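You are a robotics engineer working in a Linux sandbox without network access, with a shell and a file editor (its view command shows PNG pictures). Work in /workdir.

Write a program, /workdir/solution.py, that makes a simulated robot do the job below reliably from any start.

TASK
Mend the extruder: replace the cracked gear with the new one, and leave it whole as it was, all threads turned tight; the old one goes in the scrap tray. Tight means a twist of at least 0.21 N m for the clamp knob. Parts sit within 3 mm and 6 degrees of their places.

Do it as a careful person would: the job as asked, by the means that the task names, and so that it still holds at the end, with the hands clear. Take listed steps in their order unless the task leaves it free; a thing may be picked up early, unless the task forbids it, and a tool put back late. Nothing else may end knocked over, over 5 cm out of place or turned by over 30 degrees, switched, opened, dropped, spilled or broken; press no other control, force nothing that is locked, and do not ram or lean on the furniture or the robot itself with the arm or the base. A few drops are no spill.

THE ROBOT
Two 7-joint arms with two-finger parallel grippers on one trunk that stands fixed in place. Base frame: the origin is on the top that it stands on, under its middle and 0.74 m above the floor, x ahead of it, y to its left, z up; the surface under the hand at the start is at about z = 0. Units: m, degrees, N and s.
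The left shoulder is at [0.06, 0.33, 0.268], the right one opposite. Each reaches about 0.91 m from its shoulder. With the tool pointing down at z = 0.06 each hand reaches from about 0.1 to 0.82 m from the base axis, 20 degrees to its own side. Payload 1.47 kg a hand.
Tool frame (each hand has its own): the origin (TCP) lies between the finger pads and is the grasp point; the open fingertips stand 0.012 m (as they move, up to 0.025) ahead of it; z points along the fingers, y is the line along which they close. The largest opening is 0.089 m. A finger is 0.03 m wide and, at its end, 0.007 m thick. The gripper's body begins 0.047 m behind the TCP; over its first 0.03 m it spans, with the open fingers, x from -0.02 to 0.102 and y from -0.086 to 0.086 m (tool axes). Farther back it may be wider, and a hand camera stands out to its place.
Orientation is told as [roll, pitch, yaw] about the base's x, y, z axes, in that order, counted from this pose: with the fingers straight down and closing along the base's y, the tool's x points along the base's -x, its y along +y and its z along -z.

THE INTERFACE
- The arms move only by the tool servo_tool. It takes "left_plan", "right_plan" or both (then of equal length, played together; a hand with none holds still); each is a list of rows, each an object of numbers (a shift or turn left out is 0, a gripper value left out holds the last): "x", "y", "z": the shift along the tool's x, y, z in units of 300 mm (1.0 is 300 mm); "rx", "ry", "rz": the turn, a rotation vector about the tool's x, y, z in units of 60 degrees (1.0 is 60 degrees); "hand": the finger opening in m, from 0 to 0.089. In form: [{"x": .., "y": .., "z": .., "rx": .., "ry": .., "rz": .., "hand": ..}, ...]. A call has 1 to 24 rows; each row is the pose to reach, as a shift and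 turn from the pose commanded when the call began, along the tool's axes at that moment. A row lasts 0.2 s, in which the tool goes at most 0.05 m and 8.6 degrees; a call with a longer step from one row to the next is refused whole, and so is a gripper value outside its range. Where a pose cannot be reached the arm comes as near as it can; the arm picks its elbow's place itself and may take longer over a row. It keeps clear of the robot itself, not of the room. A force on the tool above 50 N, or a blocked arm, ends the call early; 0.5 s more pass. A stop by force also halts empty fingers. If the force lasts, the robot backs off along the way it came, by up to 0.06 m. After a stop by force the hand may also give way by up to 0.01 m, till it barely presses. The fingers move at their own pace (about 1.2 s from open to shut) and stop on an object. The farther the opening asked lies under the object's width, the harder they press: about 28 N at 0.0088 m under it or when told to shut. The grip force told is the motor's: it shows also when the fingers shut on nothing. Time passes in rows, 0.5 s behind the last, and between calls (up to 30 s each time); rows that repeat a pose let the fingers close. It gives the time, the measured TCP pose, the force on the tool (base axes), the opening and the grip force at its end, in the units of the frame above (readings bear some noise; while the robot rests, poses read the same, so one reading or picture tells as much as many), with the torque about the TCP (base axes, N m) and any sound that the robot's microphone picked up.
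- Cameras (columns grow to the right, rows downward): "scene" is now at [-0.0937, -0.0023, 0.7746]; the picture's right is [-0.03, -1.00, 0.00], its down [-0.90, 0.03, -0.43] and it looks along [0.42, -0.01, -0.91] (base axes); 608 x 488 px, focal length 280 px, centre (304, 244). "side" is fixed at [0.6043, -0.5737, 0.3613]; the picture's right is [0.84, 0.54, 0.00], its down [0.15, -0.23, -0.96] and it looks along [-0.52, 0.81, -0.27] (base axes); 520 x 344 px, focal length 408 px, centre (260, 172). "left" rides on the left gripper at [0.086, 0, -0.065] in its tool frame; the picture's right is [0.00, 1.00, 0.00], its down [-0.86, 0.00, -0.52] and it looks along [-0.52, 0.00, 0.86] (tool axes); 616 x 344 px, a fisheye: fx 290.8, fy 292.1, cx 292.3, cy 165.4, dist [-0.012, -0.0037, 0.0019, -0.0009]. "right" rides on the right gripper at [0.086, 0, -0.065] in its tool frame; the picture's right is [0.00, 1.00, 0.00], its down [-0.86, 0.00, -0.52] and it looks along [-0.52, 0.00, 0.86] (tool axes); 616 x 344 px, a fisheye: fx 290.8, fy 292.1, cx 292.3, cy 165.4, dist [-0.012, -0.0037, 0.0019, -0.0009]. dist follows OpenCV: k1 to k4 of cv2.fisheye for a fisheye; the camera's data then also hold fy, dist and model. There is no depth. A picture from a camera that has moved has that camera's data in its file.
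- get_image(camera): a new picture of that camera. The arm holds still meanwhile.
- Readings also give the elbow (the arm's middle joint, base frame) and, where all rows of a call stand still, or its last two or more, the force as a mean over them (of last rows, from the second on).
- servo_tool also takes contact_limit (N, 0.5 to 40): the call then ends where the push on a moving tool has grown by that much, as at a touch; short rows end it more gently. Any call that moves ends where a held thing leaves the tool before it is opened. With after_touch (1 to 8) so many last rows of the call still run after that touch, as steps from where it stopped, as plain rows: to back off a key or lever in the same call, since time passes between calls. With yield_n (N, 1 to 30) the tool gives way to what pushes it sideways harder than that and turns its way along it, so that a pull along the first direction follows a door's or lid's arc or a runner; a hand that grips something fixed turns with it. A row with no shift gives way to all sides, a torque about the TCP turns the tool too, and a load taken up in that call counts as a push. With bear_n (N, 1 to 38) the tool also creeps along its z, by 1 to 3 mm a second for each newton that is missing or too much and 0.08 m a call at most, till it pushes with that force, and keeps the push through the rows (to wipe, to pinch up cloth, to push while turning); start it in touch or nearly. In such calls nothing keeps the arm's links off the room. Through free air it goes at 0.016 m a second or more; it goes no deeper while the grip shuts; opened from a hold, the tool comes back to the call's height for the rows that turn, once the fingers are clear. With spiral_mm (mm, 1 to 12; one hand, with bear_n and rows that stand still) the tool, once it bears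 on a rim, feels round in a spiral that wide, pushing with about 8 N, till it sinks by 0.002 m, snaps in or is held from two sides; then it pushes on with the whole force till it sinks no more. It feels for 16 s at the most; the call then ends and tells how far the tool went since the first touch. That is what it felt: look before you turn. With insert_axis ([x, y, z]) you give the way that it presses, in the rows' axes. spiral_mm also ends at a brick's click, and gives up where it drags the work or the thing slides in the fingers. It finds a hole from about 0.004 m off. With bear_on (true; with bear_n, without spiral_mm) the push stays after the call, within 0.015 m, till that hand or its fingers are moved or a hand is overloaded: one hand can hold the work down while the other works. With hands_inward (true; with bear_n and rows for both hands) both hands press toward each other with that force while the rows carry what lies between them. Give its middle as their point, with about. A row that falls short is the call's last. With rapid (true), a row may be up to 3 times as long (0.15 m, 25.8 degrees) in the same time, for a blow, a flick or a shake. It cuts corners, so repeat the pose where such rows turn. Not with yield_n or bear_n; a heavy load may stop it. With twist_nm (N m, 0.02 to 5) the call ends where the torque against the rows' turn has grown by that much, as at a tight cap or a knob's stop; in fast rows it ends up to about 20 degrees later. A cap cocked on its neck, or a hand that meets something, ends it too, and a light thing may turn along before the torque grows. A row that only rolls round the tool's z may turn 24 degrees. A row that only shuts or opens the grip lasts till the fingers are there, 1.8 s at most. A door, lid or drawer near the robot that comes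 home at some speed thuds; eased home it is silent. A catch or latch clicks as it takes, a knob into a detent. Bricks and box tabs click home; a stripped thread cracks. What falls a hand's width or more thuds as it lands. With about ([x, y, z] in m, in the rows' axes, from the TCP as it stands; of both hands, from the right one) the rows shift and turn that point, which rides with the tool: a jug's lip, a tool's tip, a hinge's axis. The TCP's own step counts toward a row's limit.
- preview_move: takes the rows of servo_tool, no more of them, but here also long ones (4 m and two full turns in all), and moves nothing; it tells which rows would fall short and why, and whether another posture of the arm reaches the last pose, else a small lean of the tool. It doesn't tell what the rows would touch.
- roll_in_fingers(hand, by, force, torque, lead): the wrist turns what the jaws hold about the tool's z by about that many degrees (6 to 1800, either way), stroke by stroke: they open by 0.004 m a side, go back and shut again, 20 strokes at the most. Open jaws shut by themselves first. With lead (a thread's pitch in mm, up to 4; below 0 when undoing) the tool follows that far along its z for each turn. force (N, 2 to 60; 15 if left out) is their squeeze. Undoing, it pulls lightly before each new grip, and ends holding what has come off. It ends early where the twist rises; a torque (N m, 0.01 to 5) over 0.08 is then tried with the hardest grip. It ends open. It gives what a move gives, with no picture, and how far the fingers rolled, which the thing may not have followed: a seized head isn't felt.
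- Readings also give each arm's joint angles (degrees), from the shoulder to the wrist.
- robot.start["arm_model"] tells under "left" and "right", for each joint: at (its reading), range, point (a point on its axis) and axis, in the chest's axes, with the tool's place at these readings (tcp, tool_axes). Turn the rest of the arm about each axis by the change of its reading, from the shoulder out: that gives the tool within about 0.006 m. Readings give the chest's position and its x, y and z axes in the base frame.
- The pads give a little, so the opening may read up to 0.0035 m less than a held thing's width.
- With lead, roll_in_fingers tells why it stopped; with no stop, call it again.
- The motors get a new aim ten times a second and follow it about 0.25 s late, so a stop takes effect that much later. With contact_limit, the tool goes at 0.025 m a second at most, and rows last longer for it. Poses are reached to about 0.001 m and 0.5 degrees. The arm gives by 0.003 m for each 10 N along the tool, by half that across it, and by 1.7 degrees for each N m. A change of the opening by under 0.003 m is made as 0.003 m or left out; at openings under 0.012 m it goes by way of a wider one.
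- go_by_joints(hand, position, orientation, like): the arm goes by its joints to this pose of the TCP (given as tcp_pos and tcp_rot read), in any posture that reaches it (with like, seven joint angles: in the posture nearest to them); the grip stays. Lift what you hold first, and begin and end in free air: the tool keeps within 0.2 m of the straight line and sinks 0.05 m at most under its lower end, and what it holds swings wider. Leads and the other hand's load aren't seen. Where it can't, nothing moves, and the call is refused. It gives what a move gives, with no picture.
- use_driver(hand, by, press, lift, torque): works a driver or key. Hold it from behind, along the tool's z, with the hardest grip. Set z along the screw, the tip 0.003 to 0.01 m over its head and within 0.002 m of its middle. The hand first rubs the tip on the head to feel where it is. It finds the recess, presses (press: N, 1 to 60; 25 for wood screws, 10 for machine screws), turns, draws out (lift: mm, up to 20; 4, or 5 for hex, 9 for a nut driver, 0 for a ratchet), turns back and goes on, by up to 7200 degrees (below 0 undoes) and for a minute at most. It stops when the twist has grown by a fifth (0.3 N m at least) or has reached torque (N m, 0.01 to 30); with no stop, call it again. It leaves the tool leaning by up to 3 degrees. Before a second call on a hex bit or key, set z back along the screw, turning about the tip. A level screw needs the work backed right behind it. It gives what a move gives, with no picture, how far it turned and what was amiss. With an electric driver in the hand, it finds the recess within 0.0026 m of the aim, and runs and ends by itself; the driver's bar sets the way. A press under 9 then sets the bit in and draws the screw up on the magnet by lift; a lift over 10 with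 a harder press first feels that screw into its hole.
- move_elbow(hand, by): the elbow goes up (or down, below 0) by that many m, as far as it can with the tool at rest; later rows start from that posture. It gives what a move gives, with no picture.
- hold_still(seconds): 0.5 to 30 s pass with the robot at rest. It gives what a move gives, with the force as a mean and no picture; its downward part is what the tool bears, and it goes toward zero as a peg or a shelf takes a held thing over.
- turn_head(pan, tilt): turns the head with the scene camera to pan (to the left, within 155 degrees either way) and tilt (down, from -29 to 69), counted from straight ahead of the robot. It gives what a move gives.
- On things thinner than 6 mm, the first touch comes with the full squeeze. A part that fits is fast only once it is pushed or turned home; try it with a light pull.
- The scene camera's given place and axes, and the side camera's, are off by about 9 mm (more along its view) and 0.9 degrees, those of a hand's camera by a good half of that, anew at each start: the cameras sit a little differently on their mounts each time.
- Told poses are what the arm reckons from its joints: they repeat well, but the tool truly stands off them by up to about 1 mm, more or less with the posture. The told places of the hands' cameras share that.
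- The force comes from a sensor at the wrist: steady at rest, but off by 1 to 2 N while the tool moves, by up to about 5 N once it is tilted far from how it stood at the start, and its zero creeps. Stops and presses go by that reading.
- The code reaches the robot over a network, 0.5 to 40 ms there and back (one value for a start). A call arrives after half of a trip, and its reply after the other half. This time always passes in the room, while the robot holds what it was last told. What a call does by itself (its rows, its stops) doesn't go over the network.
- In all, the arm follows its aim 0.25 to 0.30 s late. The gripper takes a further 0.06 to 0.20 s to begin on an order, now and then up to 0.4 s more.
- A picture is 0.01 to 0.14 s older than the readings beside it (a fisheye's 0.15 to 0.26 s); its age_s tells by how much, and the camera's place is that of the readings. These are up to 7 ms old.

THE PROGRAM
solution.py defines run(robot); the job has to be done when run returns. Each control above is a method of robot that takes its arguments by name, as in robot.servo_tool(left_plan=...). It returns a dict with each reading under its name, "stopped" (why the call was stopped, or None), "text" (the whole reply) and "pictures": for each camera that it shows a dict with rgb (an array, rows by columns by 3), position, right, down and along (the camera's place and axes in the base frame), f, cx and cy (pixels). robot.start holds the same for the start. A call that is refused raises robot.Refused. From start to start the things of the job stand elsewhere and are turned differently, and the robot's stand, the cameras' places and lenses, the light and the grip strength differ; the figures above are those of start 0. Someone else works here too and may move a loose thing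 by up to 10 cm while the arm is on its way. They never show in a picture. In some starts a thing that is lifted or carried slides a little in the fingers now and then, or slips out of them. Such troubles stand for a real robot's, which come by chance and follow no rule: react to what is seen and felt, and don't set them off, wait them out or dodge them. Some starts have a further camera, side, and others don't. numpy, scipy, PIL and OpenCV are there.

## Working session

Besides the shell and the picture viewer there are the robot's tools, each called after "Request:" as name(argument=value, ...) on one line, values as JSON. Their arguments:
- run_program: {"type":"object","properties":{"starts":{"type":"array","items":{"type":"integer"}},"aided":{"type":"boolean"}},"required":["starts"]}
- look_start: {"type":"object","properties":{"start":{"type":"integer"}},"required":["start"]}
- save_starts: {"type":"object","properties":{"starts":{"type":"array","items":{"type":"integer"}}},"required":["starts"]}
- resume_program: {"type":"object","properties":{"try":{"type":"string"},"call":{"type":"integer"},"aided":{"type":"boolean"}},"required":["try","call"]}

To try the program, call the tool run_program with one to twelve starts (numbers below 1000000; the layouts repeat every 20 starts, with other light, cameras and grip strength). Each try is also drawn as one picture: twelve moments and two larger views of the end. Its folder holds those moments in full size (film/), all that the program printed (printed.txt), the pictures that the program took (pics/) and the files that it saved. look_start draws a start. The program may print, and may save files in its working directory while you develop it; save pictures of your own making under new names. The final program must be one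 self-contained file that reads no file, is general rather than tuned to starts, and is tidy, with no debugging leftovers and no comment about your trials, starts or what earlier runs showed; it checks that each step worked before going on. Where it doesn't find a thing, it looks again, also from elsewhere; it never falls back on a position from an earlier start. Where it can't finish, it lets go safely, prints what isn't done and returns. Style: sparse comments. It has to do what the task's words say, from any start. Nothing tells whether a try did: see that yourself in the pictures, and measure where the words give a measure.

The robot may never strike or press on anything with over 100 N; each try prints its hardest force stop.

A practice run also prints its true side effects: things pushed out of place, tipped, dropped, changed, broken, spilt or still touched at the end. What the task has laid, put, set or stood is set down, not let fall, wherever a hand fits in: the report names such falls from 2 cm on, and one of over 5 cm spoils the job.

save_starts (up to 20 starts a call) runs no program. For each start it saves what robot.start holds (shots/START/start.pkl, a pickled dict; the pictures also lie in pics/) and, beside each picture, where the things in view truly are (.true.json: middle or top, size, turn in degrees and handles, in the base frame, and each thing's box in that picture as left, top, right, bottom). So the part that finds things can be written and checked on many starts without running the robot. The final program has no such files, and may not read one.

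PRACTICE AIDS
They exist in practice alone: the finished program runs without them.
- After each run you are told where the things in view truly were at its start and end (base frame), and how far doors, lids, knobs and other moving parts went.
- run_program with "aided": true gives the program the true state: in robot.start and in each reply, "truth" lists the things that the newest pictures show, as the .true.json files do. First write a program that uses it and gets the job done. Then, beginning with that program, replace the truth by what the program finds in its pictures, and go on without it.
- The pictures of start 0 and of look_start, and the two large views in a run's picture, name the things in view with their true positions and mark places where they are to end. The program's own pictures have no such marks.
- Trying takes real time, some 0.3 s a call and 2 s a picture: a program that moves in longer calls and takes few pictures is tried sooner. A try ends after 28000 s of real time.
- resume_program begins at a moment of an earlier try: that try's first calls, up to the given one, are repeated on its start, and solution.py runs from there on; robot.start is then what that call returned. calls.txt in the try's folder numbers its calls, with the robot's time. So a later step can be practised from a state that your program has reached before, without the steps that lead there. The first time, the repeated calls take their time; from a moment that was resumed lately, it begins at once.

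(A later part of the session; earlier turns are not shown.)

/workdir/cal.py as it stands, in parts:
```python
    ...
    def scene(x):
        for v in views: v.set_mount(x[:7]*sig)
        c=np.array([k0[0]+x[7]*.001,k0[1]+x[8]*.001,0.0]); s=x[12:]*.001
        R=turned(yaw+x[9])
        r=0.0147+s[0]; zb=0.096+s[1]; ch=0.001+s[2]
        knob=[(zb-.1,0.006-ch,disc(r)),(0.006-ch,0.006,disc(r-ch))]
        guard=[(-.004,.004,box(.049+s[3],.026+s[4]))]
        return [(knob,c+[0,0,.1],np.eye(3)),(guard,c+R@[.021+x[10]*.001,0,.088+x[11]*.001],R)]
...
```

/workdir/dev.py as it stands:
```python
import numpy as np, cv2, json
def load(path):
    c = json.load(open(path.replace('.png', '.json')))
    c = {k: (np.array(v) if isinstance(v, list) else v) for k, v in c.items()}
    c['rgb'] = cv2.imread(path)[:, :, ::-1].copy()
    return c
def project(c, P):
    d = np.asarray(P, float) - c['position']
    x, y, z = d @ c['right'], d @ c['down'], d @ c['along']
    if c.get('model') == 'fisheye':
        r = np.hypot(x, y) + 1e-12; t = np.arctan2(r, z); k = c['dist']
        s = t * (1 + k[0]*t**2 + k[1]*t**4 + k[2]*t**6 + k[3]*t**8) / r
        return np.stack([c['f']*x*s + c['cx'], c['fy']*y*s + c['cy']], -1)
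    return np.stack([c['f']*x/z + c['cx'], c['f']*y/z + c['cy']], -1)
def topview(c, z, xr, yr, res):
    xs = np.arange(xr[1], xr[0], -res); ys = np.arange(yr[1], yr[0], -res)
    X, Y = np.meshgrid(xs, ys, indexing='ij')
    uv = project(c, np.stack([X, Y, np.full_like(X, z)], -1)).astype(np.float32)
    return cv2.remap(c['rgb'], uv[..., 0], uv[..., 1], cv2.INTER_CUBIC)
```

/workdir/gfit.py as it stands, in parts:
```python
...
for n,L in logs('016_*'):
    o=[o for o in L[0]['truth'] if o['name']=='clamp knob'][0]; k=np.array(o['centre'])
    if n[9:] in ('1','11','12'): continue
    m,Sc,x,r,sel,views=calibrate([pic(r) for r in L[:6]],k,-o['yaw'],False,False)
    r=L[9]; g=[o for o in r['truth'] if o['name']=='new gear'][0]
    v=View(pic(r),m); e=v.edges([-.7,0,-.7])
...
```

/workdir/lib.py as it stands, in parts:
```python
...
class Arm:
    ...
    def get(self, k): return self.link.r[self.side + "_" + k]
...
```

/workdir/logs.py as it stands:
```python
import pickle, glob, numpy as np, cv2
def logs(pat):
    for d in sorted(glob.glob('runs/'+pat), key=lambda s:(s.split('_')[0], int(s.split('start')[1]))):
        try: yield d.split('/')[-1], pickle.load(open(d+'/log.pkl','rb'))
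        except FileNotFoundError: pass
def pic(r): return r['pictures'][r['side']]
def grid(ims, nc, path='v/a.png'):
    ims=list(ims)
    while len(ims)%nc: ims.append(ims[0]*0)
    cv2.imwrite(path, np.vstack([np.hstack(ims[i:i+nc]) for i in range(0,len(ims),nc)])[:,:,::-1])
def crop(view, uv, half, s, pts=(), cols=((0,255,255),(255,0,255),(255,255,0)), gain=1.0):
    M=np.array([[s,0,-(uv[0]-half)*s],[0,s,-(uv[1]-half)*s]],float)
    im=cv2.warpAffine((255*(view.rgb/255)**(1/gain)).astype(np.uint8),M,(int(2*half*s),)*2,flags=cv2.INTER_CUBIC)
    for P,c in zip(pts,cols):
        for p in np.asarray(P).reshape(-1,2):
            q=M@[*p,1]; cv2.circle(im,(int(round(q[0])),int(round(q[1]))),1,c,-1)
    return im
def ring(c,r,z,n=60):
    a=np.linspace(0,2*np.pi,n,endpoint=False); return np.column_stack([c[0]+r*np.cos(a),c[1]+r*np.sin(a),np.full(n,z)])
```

View /workdir/v/a.png

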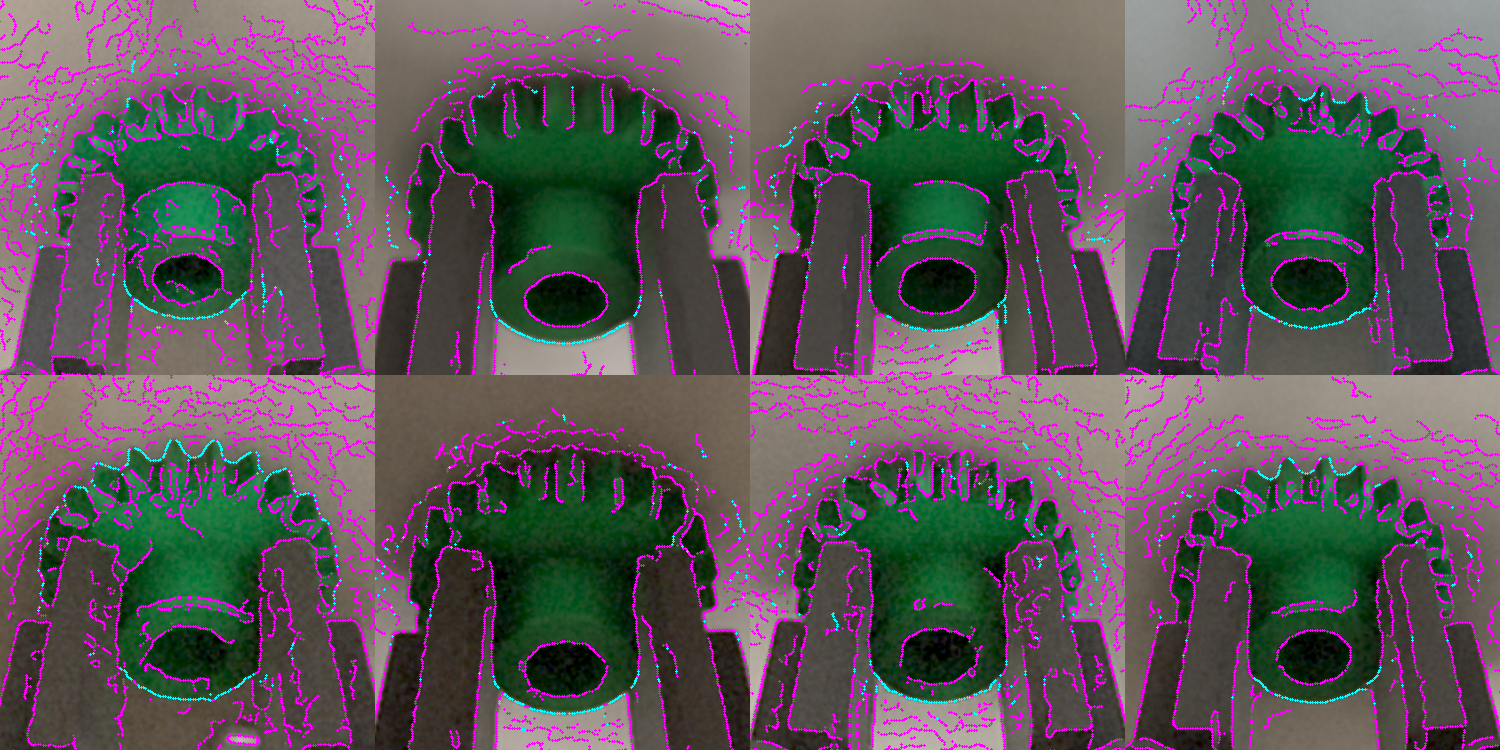

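```bash
cd /workdir && cat > p1.py <<'E'
"""Replaces the extruder's cracked gear.

Knob, guard and old gear come off; the new gear, the guard and the knob go back on.
Parts are found by colour and measured by fitting their outlines to the hand camera's pictures.
Lengths are in metres and angles in degrees.
"""
from collections import namedtuple
from itertools import product

import cv2
import numpy as np
from scipy.spatial.transform import Rotation

MM = 0.001
UP = np.array([0.0, 0.0, 1.0])

DECK, STUD_TOP = 0.060, 0.100
GUARD_SEAT, KNOB_SEAT, KNOB_LOOSE = 0.084, 0.092, 0.099
GUARD_OFFSET = 0.021  # from the stud's hole to the guard's middle
TRAY_FLOOR, TRAY_RIM = 0.004, 0.028
PITCH = 0.00125
TOOTH = 15.0
TORQUE = 0.35

CARRY = 0.118  # height of a carried part's underside
HOVER, TRAVEL = 0.16, 0.19
WIDE_OPEN = 0.089
WRIST_SWING = 130.0
REACH = (0.215, 0.70)
TRIES = 6


class Hitch(Exception):
    """Something went wrong that another attempt may get past."""


class GiveUp(Exception):
    """The job can't be finished."""


# ---------------------------------------------------------------- geometry

def wrap(angle, period=360.0):
    return (angle + period / 2) % period - period / 2


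def apart(a, b):
    return float(np.linalg.norm(a[:2] - b[:2]))


def level(point, z):
    return np.array([point[0], point[1], z])


def bearing(vector):
    return float(np.degrees(np.arctan2(vector[1], vector[0])))


def turned(yaw, pitch=0.0, roll=0.0):
    return Rotation.from_euler("xyz", [roll, pitch, yaw], degrees=True).as_matrix()


def tool_axes(yaw, pitch=0.0, roll=0.0):
    return turned(yaw, pitch, roll) @ np.diag([-1.0, 1.0, -1.0])


class Pose(namedtuple("Pose", "at axes")):
    """The middle of a part's underside, and its axes."""

    @property
    def yaw(self):
        return bearing(self.axes[:, 0])

    @property
    def lean(self):
        return float(np.degrees(np.arccos(np.clip(self.axes[2, 2], -1, 1))))

    def point(self, local):
        return self.at + np.asarray(local) @ self.axes.T

    def moved(self, step):
        turn = Rotation.from_rotvec(step[3:], degrees=True).as_matrix()
        return Pose(self.point(step[:3]), self.axes @ turn)

    def carrying(self, other):
        return Pose(self.point(other.at), self.axes @ other.axes)

    def inverse(self):
        return Pose(-self.at @ self.axes, self.axes.T)


def spread(x=0.0, y=0.0, z=0.0, roll=0.0, pitch=0.0, yaw=0.0):
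    """How far a pose may be off, given in mm and degrees."""
    return np.array([x * MM, y * MM, z * MM, roll, pitch, yaw])


def block(x, y, z):
    """Points that fill the box with these ranges."""
    lines = [np.linspace(a, b, 2 + int((b - a) / 0.012)) for a, b in (x, y, z)]
    return np.stack(np.meshgrid(*lines), -1).reshape(-1, 3)


# ---------------------------------------------------------------- parts

def disc(radius):
    return lambda q: np.hypot(q[..., 0], q[..., 1]) - radius


def rectangle(a, b):
    return lambda q: np.maximum(abs(q[..., 0]) - a, abs(q[..., 1]) - b)


def toothed(q, tip=0.0262, root=0.0221):
    r = np.hypot(q[..., 0], q[..., 1])
    across = r * abs(wrap(np.arctan2(q[..., 1], q[..., 0]), np.radians(TOOTH)))
    flank = 0.92 * (across - 0.0002 - 0.42 * (tip - r))
    return np.minimum(r - root, np.maximum(r - tip, flank))


class Part:
    """solids: (bottom, top, signed distance to the section); shade: RGB weights that set its edges off,
    or None to go by its colour; width, grip: where the fingers hold it."""

    def __init__(self, name, colour, shade, solids, half, area, width=0.0, grip=0.0):
        self.name, self.colour, self.shade, self.solids = name, colour, shade, solids
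        self.half, self.area, self.width, self.grip = half, area, width, grip
        self.height = solids[-1][1]
        self.round = half[0] == half[1]
        self.radius = half[0] if self.round else float(np.hypot(*half))
        self.girth = 3.5 * np.sqrt(area)
        points = block((-half[0], half[0]), (-half[1], half[1]), (0, self.height))
        self.points = points[np.hypot(points[:, 0], points[:, 1]) < 1.1 * self.radius]


GEAR_SOLIDS = [(0.0, 0.009, toothed), (0.009, 0.0228, disc(0.0113))]
KNOB = Part("knob", "black", (-0.5, -0.5, 0), [(0.0, 0.006, disc(0.008)), (0.0058, 0.014, disc(0.0147))],
            (0.015, 0.015), 6.8e-4, width=0.030, grip=0.0272)
GUARD = Part("guard", "amber", (1, 0, -1), [(0.0, 0.008, rectangle(0.049, 0.026))],
             (0.049, 0.026), 4.6e-3, width=0.052, grip=0.0238)
OLD_GEAR = Part("cracked gear", "yellow", None, GEAR_SOLIDS, (0.026, 0.026), 1.8e-3, width=0.0227, grip=0.0362)
NEW_GEAR = Part("new gear", "green", None, GEAR_SOLIDS, (0.026, 0.026), 1.8e-3, width=0.0227, grip=0.0362)
TRAY = Part("scrap tray", "red", None, [(0.0, TRAY_RIM, rectangle(0.055, 0.050))], (0.055, 0.050), 1.1e-2)

# The bare extruder, from the stud's foot towards the guard's pin; the mast and the arms' feet.
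EXTRUDER = np.vstack([block((-0.033, 0.067), (-0.028, 0.028), (0.012, DECK)),
                      block((-0.004, 0.004), (-0.004, 0.004), (DECK, STUD_TOP)),
                      block((0.055, 0.065), (-0.005, 0.005), (DECK, STUD_TOP))])
ROBOT = np.vstack([block((0.0, 0.095), (-0.03, 0.03), (0.0, 0.03)),
                   block((0.02, 0.03), (-0.03, 0.03), (0.03, 0.33))])


# ---------------------------------------------------------------- vision

Blob = namedtuple("Blob", "ray size fill outline")


class View:
    """A white-balanced picture and its camera, corrected for the way it sits on its mount."""

    def __init__(self, picture, mount=np.zeros(6)):
        rgb = cv2.GaussianBlur(np.float32(picture["rgb"]), (0, 0), 0.6)
        lit = rgb[rgb.min(2) >= np.median(rgb.min(2))] + 1
        self.rgb = rgb / np.median(lit / lit[:, 1:2], 0)
        self.told = Pose(np.array(picture["position"], float),
                         np.column_stack([picture[key] for key in ("right", "down", "along")]))
        self.eye = self.told.moved(mount)
        self.focal = np.array([picture["f"], picture.get("fy", picture["f"])])
        self.centre = np.array([picture["cx"], picture["cy"]])
        self.fisheye = picture["dist"] if picture.get("model") == "fisheye" else None
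        self.found = {}

    def bend(self, angle):
        return 1 + sum(k * angle ** (2 * i + 2) for i, k in enumerate(self.fisheye))

    def project(self, points):
        q = self.eye.inverse().point(points)
        r = np.linalg.norm(q[..., :2], axis=-1, keepdims=True) + 1e-12
        angle = np.arctan2(r, q[..., 2:])
        out = np.tan(np.minimum(angle, 1.5)) if self.fisheye is None else angle * self.bend(angle)
        return self.centre + self.focal * q[..., :2] * out / r

    def rays(self, pixels):
        m = (pixels - self.centre) / self.focal
        r = np.linalg.norm(m, axis=-1, keepdims=True) + 1e-12
        angle = np.arctan(r) if self.fisheye is None else r / self.bend(r / self.bend(r))
        return np.concatenate([m / r * np.sin(angle), np.cos(angle)], -1) @ self.eye.axes.T

    def hit(self, rays, z):
        return self.eye.at + rays * (z - self.eye.at[2]) / np.minimum(rays[..., 2:], -0.05)

    def sample(self, points):
        """The logarithm of the colours seen at a grid of points."""
        return cv2.remap(np.log(self.rgb + 4), np.float32(self.project(points)), None, cv2.INTER_LINEAR)

    def tint(self, colour):
        """Above zero where the picture has this colour."""
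        r, g, b = np.moveaxis(np.log(self.rgb + 4), -1, 0)
        if colour == "black":
            top = np.max([r, g, b], 0)
            window = np.ones((25, 25) if self.fisheye is None else (101, 101), np.uint8)
            around = cv2.morphologyEx(top, cv2.MORPH_CLOSE, window)
            return np.min([around - top - 0.75, 0.35 - (g - r), 0.8 - (r - g)], 0)
        return np.min({
            "green": [g - r - 0.42, g - b - 0.35],
            "red": [r - g - 0.85],
            "yellow": [g - b - 0.8, 0.5 - (r - g), r - g + 0.2],
            "amber": [r - g - 0.11, 0.7 - (r - g), g - b - 0.16, r - b - 0.38, 0.95 - (g - b)],
        }[colour], 0)

    def blobs(self, colour):
        mask = np.uint8(self.tint(colour) > 0)
        size = 3 if self.fisheye is None else 9
        solid = cv2.morphologyEx(mask, cv2.MORPH_OPEN, cv2.getStructuringElement(cv2.MORPH_ELLIPSE, (size, size)))
        blobs = []
        for contour in cv2.findContours(solid, cv2.RETR_EXTERNAL, cv2.CHAIN_APPROX_NONE)[0]:
            hull = cv2.convexHull(contour)
            moments = cv2.moments(hull)
            if moments["m00"] < 30:
                continue
            inside = cv2.fillConvexPoly(np.zeros_like(mask), hull, 1) > 0
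            outline = self.rays(np.float64(hull[:, 0]))
            ray = self.rays(np.array([moments["m10"], moments["m01"]]) / moments["m00"])
            solid_angle = np.linalg.norm(np.cross(outline, np.roll(outline, 1, 0)).sum(0)) / 2
            blobs.append(Blob(ray, solid_angle, mask[inside].mean(), outline))
        return blobs

    def misfit(self, blob, part, place):
        """How unlike the part a blob is if it lies at this place; good under about 0.6."""
        area = blob.size * np.sum((place - self.eye.at) ** 2)
        return abs(np.log(area / part.area)) + 2 * max(0.0, 0.85 - blob.fill)

    def sightings(self, part, z):
        """Places at height z where something looks like the part, the likeliest first."""
        seen = [(self.hit(blob.ray, z + part.height / 2), blob) for blob in self.blobs(part.colour)]
        seen = [(self.misfit(blob, part, place), place, blob) for place, blob in seen
                if place[0] > 0.04 and np.hypot(*place[:2]) < 0.75]
        return [(level(place, z), blob) for misfit, place, blob in sorted(seen, key=lambda s: s[0]) if misfit < 0.8]

    def long_way(self, blob, z):
        """The yaw of a blob's longer side."""
        _, (a, b), angle = cv2.minAreaRect(np.float32(self.hit(blob.outline, z)[:, :2] / MM))
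        return angle if a > b else angle + 90

    def edges(self, part):
        """Edge points to a fraction of a pixel, with normals that point into the part."""
        if part not in self.found:
            if part.shade is None:
                image = 200 * np.clip(self.tint(part.colour), -0.25, 0.25)
            else:
                image = self.rgb @ part.shade
            image = cv2.GaussianBlur(np.float32(image), (0, 0), 0.7)
            gx, gy = cv2.Sobel(image, cv2.CV_32F, 1, 0), cv2.Sobel(image, cv2.CV_32F, 0, 1)
            rows, columns = np.nonzero(cv2.Canny(np.int16(gx), np.int16(gy), 20, 36, L2gradient=True))
            steep = np.hypot(gx, gy)
            pixels = np.float32(np.column_stack([columns, rows]))
            normals = np.column_stack([gx[rows, columns], gy[rows, columns]]) / steep[rows, columns, None]
            if len(pixels):
                a, b, c = (cv2.remap(steep, (pixels + k * normals)[None, :32000], None, cv2.INTER_CUBIC)[0]
                           for k in (-1, 0, 1))
                shift = np.clip(0.5 * (a - c) / np.minimum(a - 2 * b + c, -1e-3), -0.7, 0.7)
                pixels, normals = pixels[:32000] + normals[:32000] * shift[:, None], normals[:32000]
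            self.found[part] = pixels, normals
        return self.found[part]

    def scale(self, pose):
        return self.focal[0] / np.linalg.norm(pose.at - self.eye.at)

    def outside(self, part, pose, pixels):
        """About how many pixels each point lies outside the part's outline."""
        eye, rays = pose.inverse().point(self.eye.at), self.rays(pixels) @ pose.axes
        gap = np.inf
        for bottom, top, section in part.solids:
            z = np.linspace(bottom, top, 12)[:, None, None]
            gap = np.minimum(gap, section(eye[:2] + rays[:, :2] * (z - eye[2]) / rays[:, 2:]).min(0))
        return gap * self.scale(pose)

    def match(self, part, pose, gate):
        """The edge points within so many pixels of the part's outline that run along it."""
        pixels, normals = self.edges(part)
        limit = 1.4 * (part.radius + part.height / 2) * self.scale(pose) + gate
        near = np.linalg.norm(pixels - self.project(pose.point(UP * part.height / 2)), axis=1) < limit
        pixels, normals = pixels[near], normals[near]
        outer, inner = (self.outside(part, pose, pixels + k * normals) for k in (-1, 1))
        slope = (outer - inner) / 2
        good = (slope > 0.5) & (abs(outer + inner) / 2 < gate * slope)
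        return pixels[good], slope[good]


MOUNT_SPREAD = spread(5, 5, 8, 0.5, 0.5, 0.5)


def fit(views, things, mount=None, gates=(6, 5, 4, 3, 2, 2, 1.5, 1.5)):
    """Moves things, each (part, pose, spread), till their outlines lie on the edges in the views.

    With a mount given, the camera's mount is fitted along with them.
    Returns the poses, the share of each outline that was found, and the mount.
    """
    spreads = np.concatenate([s for _, _, s in things] + [MOUNT_SPREAD * (mount is not None)])
    free = np.eye(len(spreads))[spreads > 0] * spreads
    x = np.zeros(len(free))

    def arrange(x):
        steps = (x @ free).reshape(-1, 6)
        if mount is not None:
            for view in views:
                view.eye = view.told.moved(mount + steps[-1])
        return [(part, pose.moved(step)) for (part, pose, _), step in zip(things, steps)]

    def residuals(x, matches):
        pairs = product(arrange(x), views)
        return np.concatenate([view.outside(*thing, pixels) / slope
                               for (thing, view), (pixels, slope) in zip(pairs, matches)])

    for gate in gates:
        matches = [view.match(*thing, gate) for thing, view in product(arrange(x), views)]
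        r = residuals(x, matches)
        jacobian = np.column_stack([(residuals(x + 0.02 * e, matches) - r) / 0.02 for e in np.eye(len(x))])
        weighted = jacobian.T * 0.15 / (1 + (2 * r / gate) ** 2)
        x = x - np.linalg.solve(weighted @ jacobian + np.eye(len(x)), weighted @ r + x)

    placed = arrange(x)
    shares = [np.mean([len(view.match(part, pose, 1.2)[0]) / (part.girth * view.scale(pose)) for view in views])
              for part, pose in placed]
    return [pose for _, pose in placed], shares, None if mount is None else mount + (x @ free)[-6:]


def best_fit(views, part, starts, leeway):
    """The best fit of one part from several starting poses, and the share of its outline found."""
    if part.solids is GEAR_SOLIDS:
        starts = [pose.moved(spread(yaw=k * TOOTH / 3)) for pose in starts for k in (0, 1, -1)]
    fits = [fit(views, [(part, pose, leeway)]) for pose in starts]
    poses, shares, _ = max(fits, key=lambda result: result[1][0])
    return poses[0], shares[0]


def crossing(views, rays):
    """The point nearest to a ray from each view, and how far they miss it."""
    across = [np.eye(3) - np.outer(ray, ray) for ray in rays]
    point = np.linalg.solve(sum(across) + 1e-9 * np.eye(3), sum(a @ v.eye.at for a, v in zip(across, views)))
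    return point, max(np.linalg.norm(a @ (point - v.eye.at)) for a, v in zip(across, views))


def triangulate(views, part, miss_allowed=0.008):
    """Rough poses of whatever looks like the part in all the views, the likeliest first."""
    found = []
    for blobs in product(*(view.blobs(part.colour) for view in views)):
        point, miss = crossing(views, [blob.ray for blob in blobs])
        misfit = np.mean([view.misfit(blob, part, point) for view, blob in zip(views, blobs)])
        if miss < miss_allowed and misfit < 0.7 and -0.02 < point[2] < 0.14:
            yaw = 0.0 if part.round else views[0].long_way(blobs[0], point[2])
            middle = 0.010 if part is KNOB else 0.006 if part.round else part.height / 2
            found.append((misfit + 0.5 * miss / miss_allowed, Pose(point - UP * middle, turned(yaw))))
    return [pose for _, pose in sorted(found, key=lambda f: f[0])]


def stud_hole_first(views, pose):
    """Turns the guard's pose so that its x runs from the stud's hole towards the pin's."""
    grid = np.stack(np.meshgrid(*[np.linspace(-0.003, 0.003, 7)] * 2, [0.007]), -1)[:, :, 0]

    def greyness(end):
        colours = np.mean([view.sample(pose.point(grid + [end * GUARD_OFFSET, 0, 0])) for view in views], (0, 1, 2))
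        return colours[2] - colours[0]

    return pose if greyness(-1) > greyness(1) else pose.moved(spread(yaw=180))


def clutter(view):
    """Points on the table where the head camera sees anything but bare top."""
    x, y = np.meshgrid(np.arange(0.05, 0.7, 0.003), np.arange(-0.6, 0.6, 0.003))
    grid = np.dstack([x, y, np.full_like(x, 0.01)])
    plan = cv2.GaussianBlur(view.sample(grid), (0, 0), 1.0)
    steep = cv2.morphologyEx(plan, cv2.MORPH_GRADIENT, np.ones((3, 3), np.uint8)).max(2) > 0.2
    return (grid + 0.015 * UP)[::4, ::4][cv2.dilate(np.uint8(steep), np.ones((3, 3), np.uint8))[::4, ::4] > 0]
E
cat > tv.py <<'E'
from p1 import *
from logs import *
from dev import load
import glob,time
np.set_printoptions(suppress=True,linewidth=200,precision=4)
ims=[]
for n,L in logs('016_*'):
    T={o['name']:o for o in L[0]['truth']}; 
    v=View(load(sorted(glob.glob(f'runs/{n}/pics/*scene.png'))[1]))
    out=[]
    for p,z in ((GUARD,GUARD_SEAT),(TRAY,0),(NEW_GEAR,0),(KNOB,KNOB_SEAT)):
        s=v.sightings(p,z); out.append([(np.round(a[:2],2).tolist(),round(v.misfit(b,p,a),2)) for a,b in s])
    print(n[9:],str(out).replace('np.float64','').replace(' ',''))
    if len(ims)<6: ims.append(crop(v,(304,230),250,1,[v.project(clutter(v))]))
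grid(ims,3)
for n,L in logs('016_*'):
    T={o['name']:o for o in L[0]['truth']}; k=np.array(T['clamp knob']['centre']); t=time.time()
    views=[View(pic(L[i])) for i in (0,1,4,5)]
    kk=triangulate(views[::3],KNOB,0.02); gg=triangulate(views[::3],GUARD,0.02)
    print(n[9:],[((p.at-k)*1000).round(0).tolist() for p in kk],[(((p.at-k)*1000).round(0).tolist(),round(p.yaw)) for p in gg],[len(v.blobs('black')) for v in views],'%.1f'%(time.time()-t))
E
python tv.py
```

```text
1 [[([0.28,-0.12],(0.05))],[([0.29,0.08],(0.0))],[([0.29,-0.3],(0.19))],[([0.28,-0.14],(0.13))]]
2 [[([0.22,-0.01],(0.04))],[([0.23,0.18],(0.07))],[([0.17,-0.19],(0.32))],[([0.22,-0.03],(0.58)),([0.39,-0.57],(0.75))]]
3 [[([0.26,-0.06],(0.04))],[([0.27,0.13],(0.13))],[([0.12,-0.0],(0.29))],[([0.26,-0.08],(0.44)),([0.44,-0.61],(0.68))]]
4 [[([0.34,0.11],(0.03))],[([0.35,0.3],(0.06)),([0.33,-0.49],(0.67))],[([0.4,-0.03],(0.22))],[([0.34,0.09],(0.25))]]
5 [[([0.28,0.03],(0.04)),([0.45,0.55],(0.5))],[([0.29,0.22],(0.1))],[([0.27,-0.21],(0.26))],[([0.28,0.01],(0.33))]]
6 [[([0.22,-0.05],(0.04))],[([0.22,0.15],(0.02))],[([0.24,-0.19],(0.18))],[([0.22,-0.07],(0.28)),([0.4,-0.61],(0.76))]]
7 [[([0.31,-0.11],(0.03))],[([0.31,0.08],(0.04))],[([0.42,0.0],(0.21))],[([0.31,-0.13],(0.28))]]
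8 [[([0.32,0.04],(0.0)),([0.43,0.55],(0.33))],[([0.33,0.23],(0.1)),([0.33,-0.56],(0.54))],[([0.42,-0.04],(0.26))],[([0.32,0.02],(0.41)),([0.51,-0.54],(0.59))]]
9 [[([0.32,-0.01],(0.08)),([0.37,0.5],(0.64))],[([0.33,0.17],(0.13)),([0.33,-0.6],(0.44))],[([0.18,-0.07],(0.24))],[([0.32,-0.03],(0.34))]]
10 [[([0.28,-0.06],(0.05)),([0.44,0.47],(0.37)),([0.66,0.0],(0.59))],[([0.29,0.13],(0.04))],[([0.41,-0.15],(0.22))],[([0.28,-0.08],(0.26))]]
11 [[([0.32,0.08],(0.08))],[([0.33,0.27],(0.05)),([0.31,-0.53],(0.7))],[([0.31,-0.12],(0.21))],[([0.32,0.06],(0.21))]]
12 [[([0.24,0.05],(0.06)),([0.39,-0.48],(0.63))],[([0.23,-0.14],(0.06))],[([0.4,-0.01],(0.26))],[([0.24,0.07],(0.31))]]
1 [[2.0, -0.0, -13.0]] [([1.0, 24.0, -27.0], 90)] [10, 8, 12, 13] 0.2
2 [[-0.0, 0.0, -4.0], [217.0, -345.0, -63.0], [45.0, 9.0, -73.0]] [([-0.0, 22.0, -14.0], 90)] [11, 9, 12, 19] 0.2
3 [[1.0, 1.0, -1.0]] [([1.0, 25.0, -16.0], 90)] [11, 8, 12, 14] 0.2
4 [[-1.0, 2.0, -8.0]] [([-2.0, 20.0, -20.0], 91)] [12, 14, 13, 10] 0.2
5 [[-0.0, -0.0, -12.0]] [([0.0, 23.0, -25.0], 90)] [10, 10, 14, 11] 0.2
6 [[-0.0, -1.0, -10.0]] [([-1.0, 24.0, -23.0], 90)] [11, 9, 13, 12] 0.2
7 [[1.0, 1.0, -4.0]] [([1.0, 25.0, -19.0], 90)] [10, 9, 13, 12] 0.2
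8 [[1.0, -0.0, -20.0]] [([0.0, 21.0, -36.0], 90)] [12, 12, 14, 9] 0.2
9 [[2.0, 1.0, -20.0]] [([1.0, 25.0, -36.0], 90)] [9, 9, 13, 16] 0.2
10 [[-3.0, -1.0, -16.0]] [([-2.0, 25.0, -32.0], 90)] [10, 9, 12, 16] 0.2
11 [[-0.0, 0.0, -10.0]] [([1.0, 23.0, -26.0], 89)] [9, 8, 11, 10] 0.2
12 [[-2.0, -1.0, -6.0], [-25.0, -86.0, -96.0], [-103.0, 83.0, 13.0]] [([-2.0, -24.0, -18.0], 90)] [11, 13, 10, 12] 0.2
```

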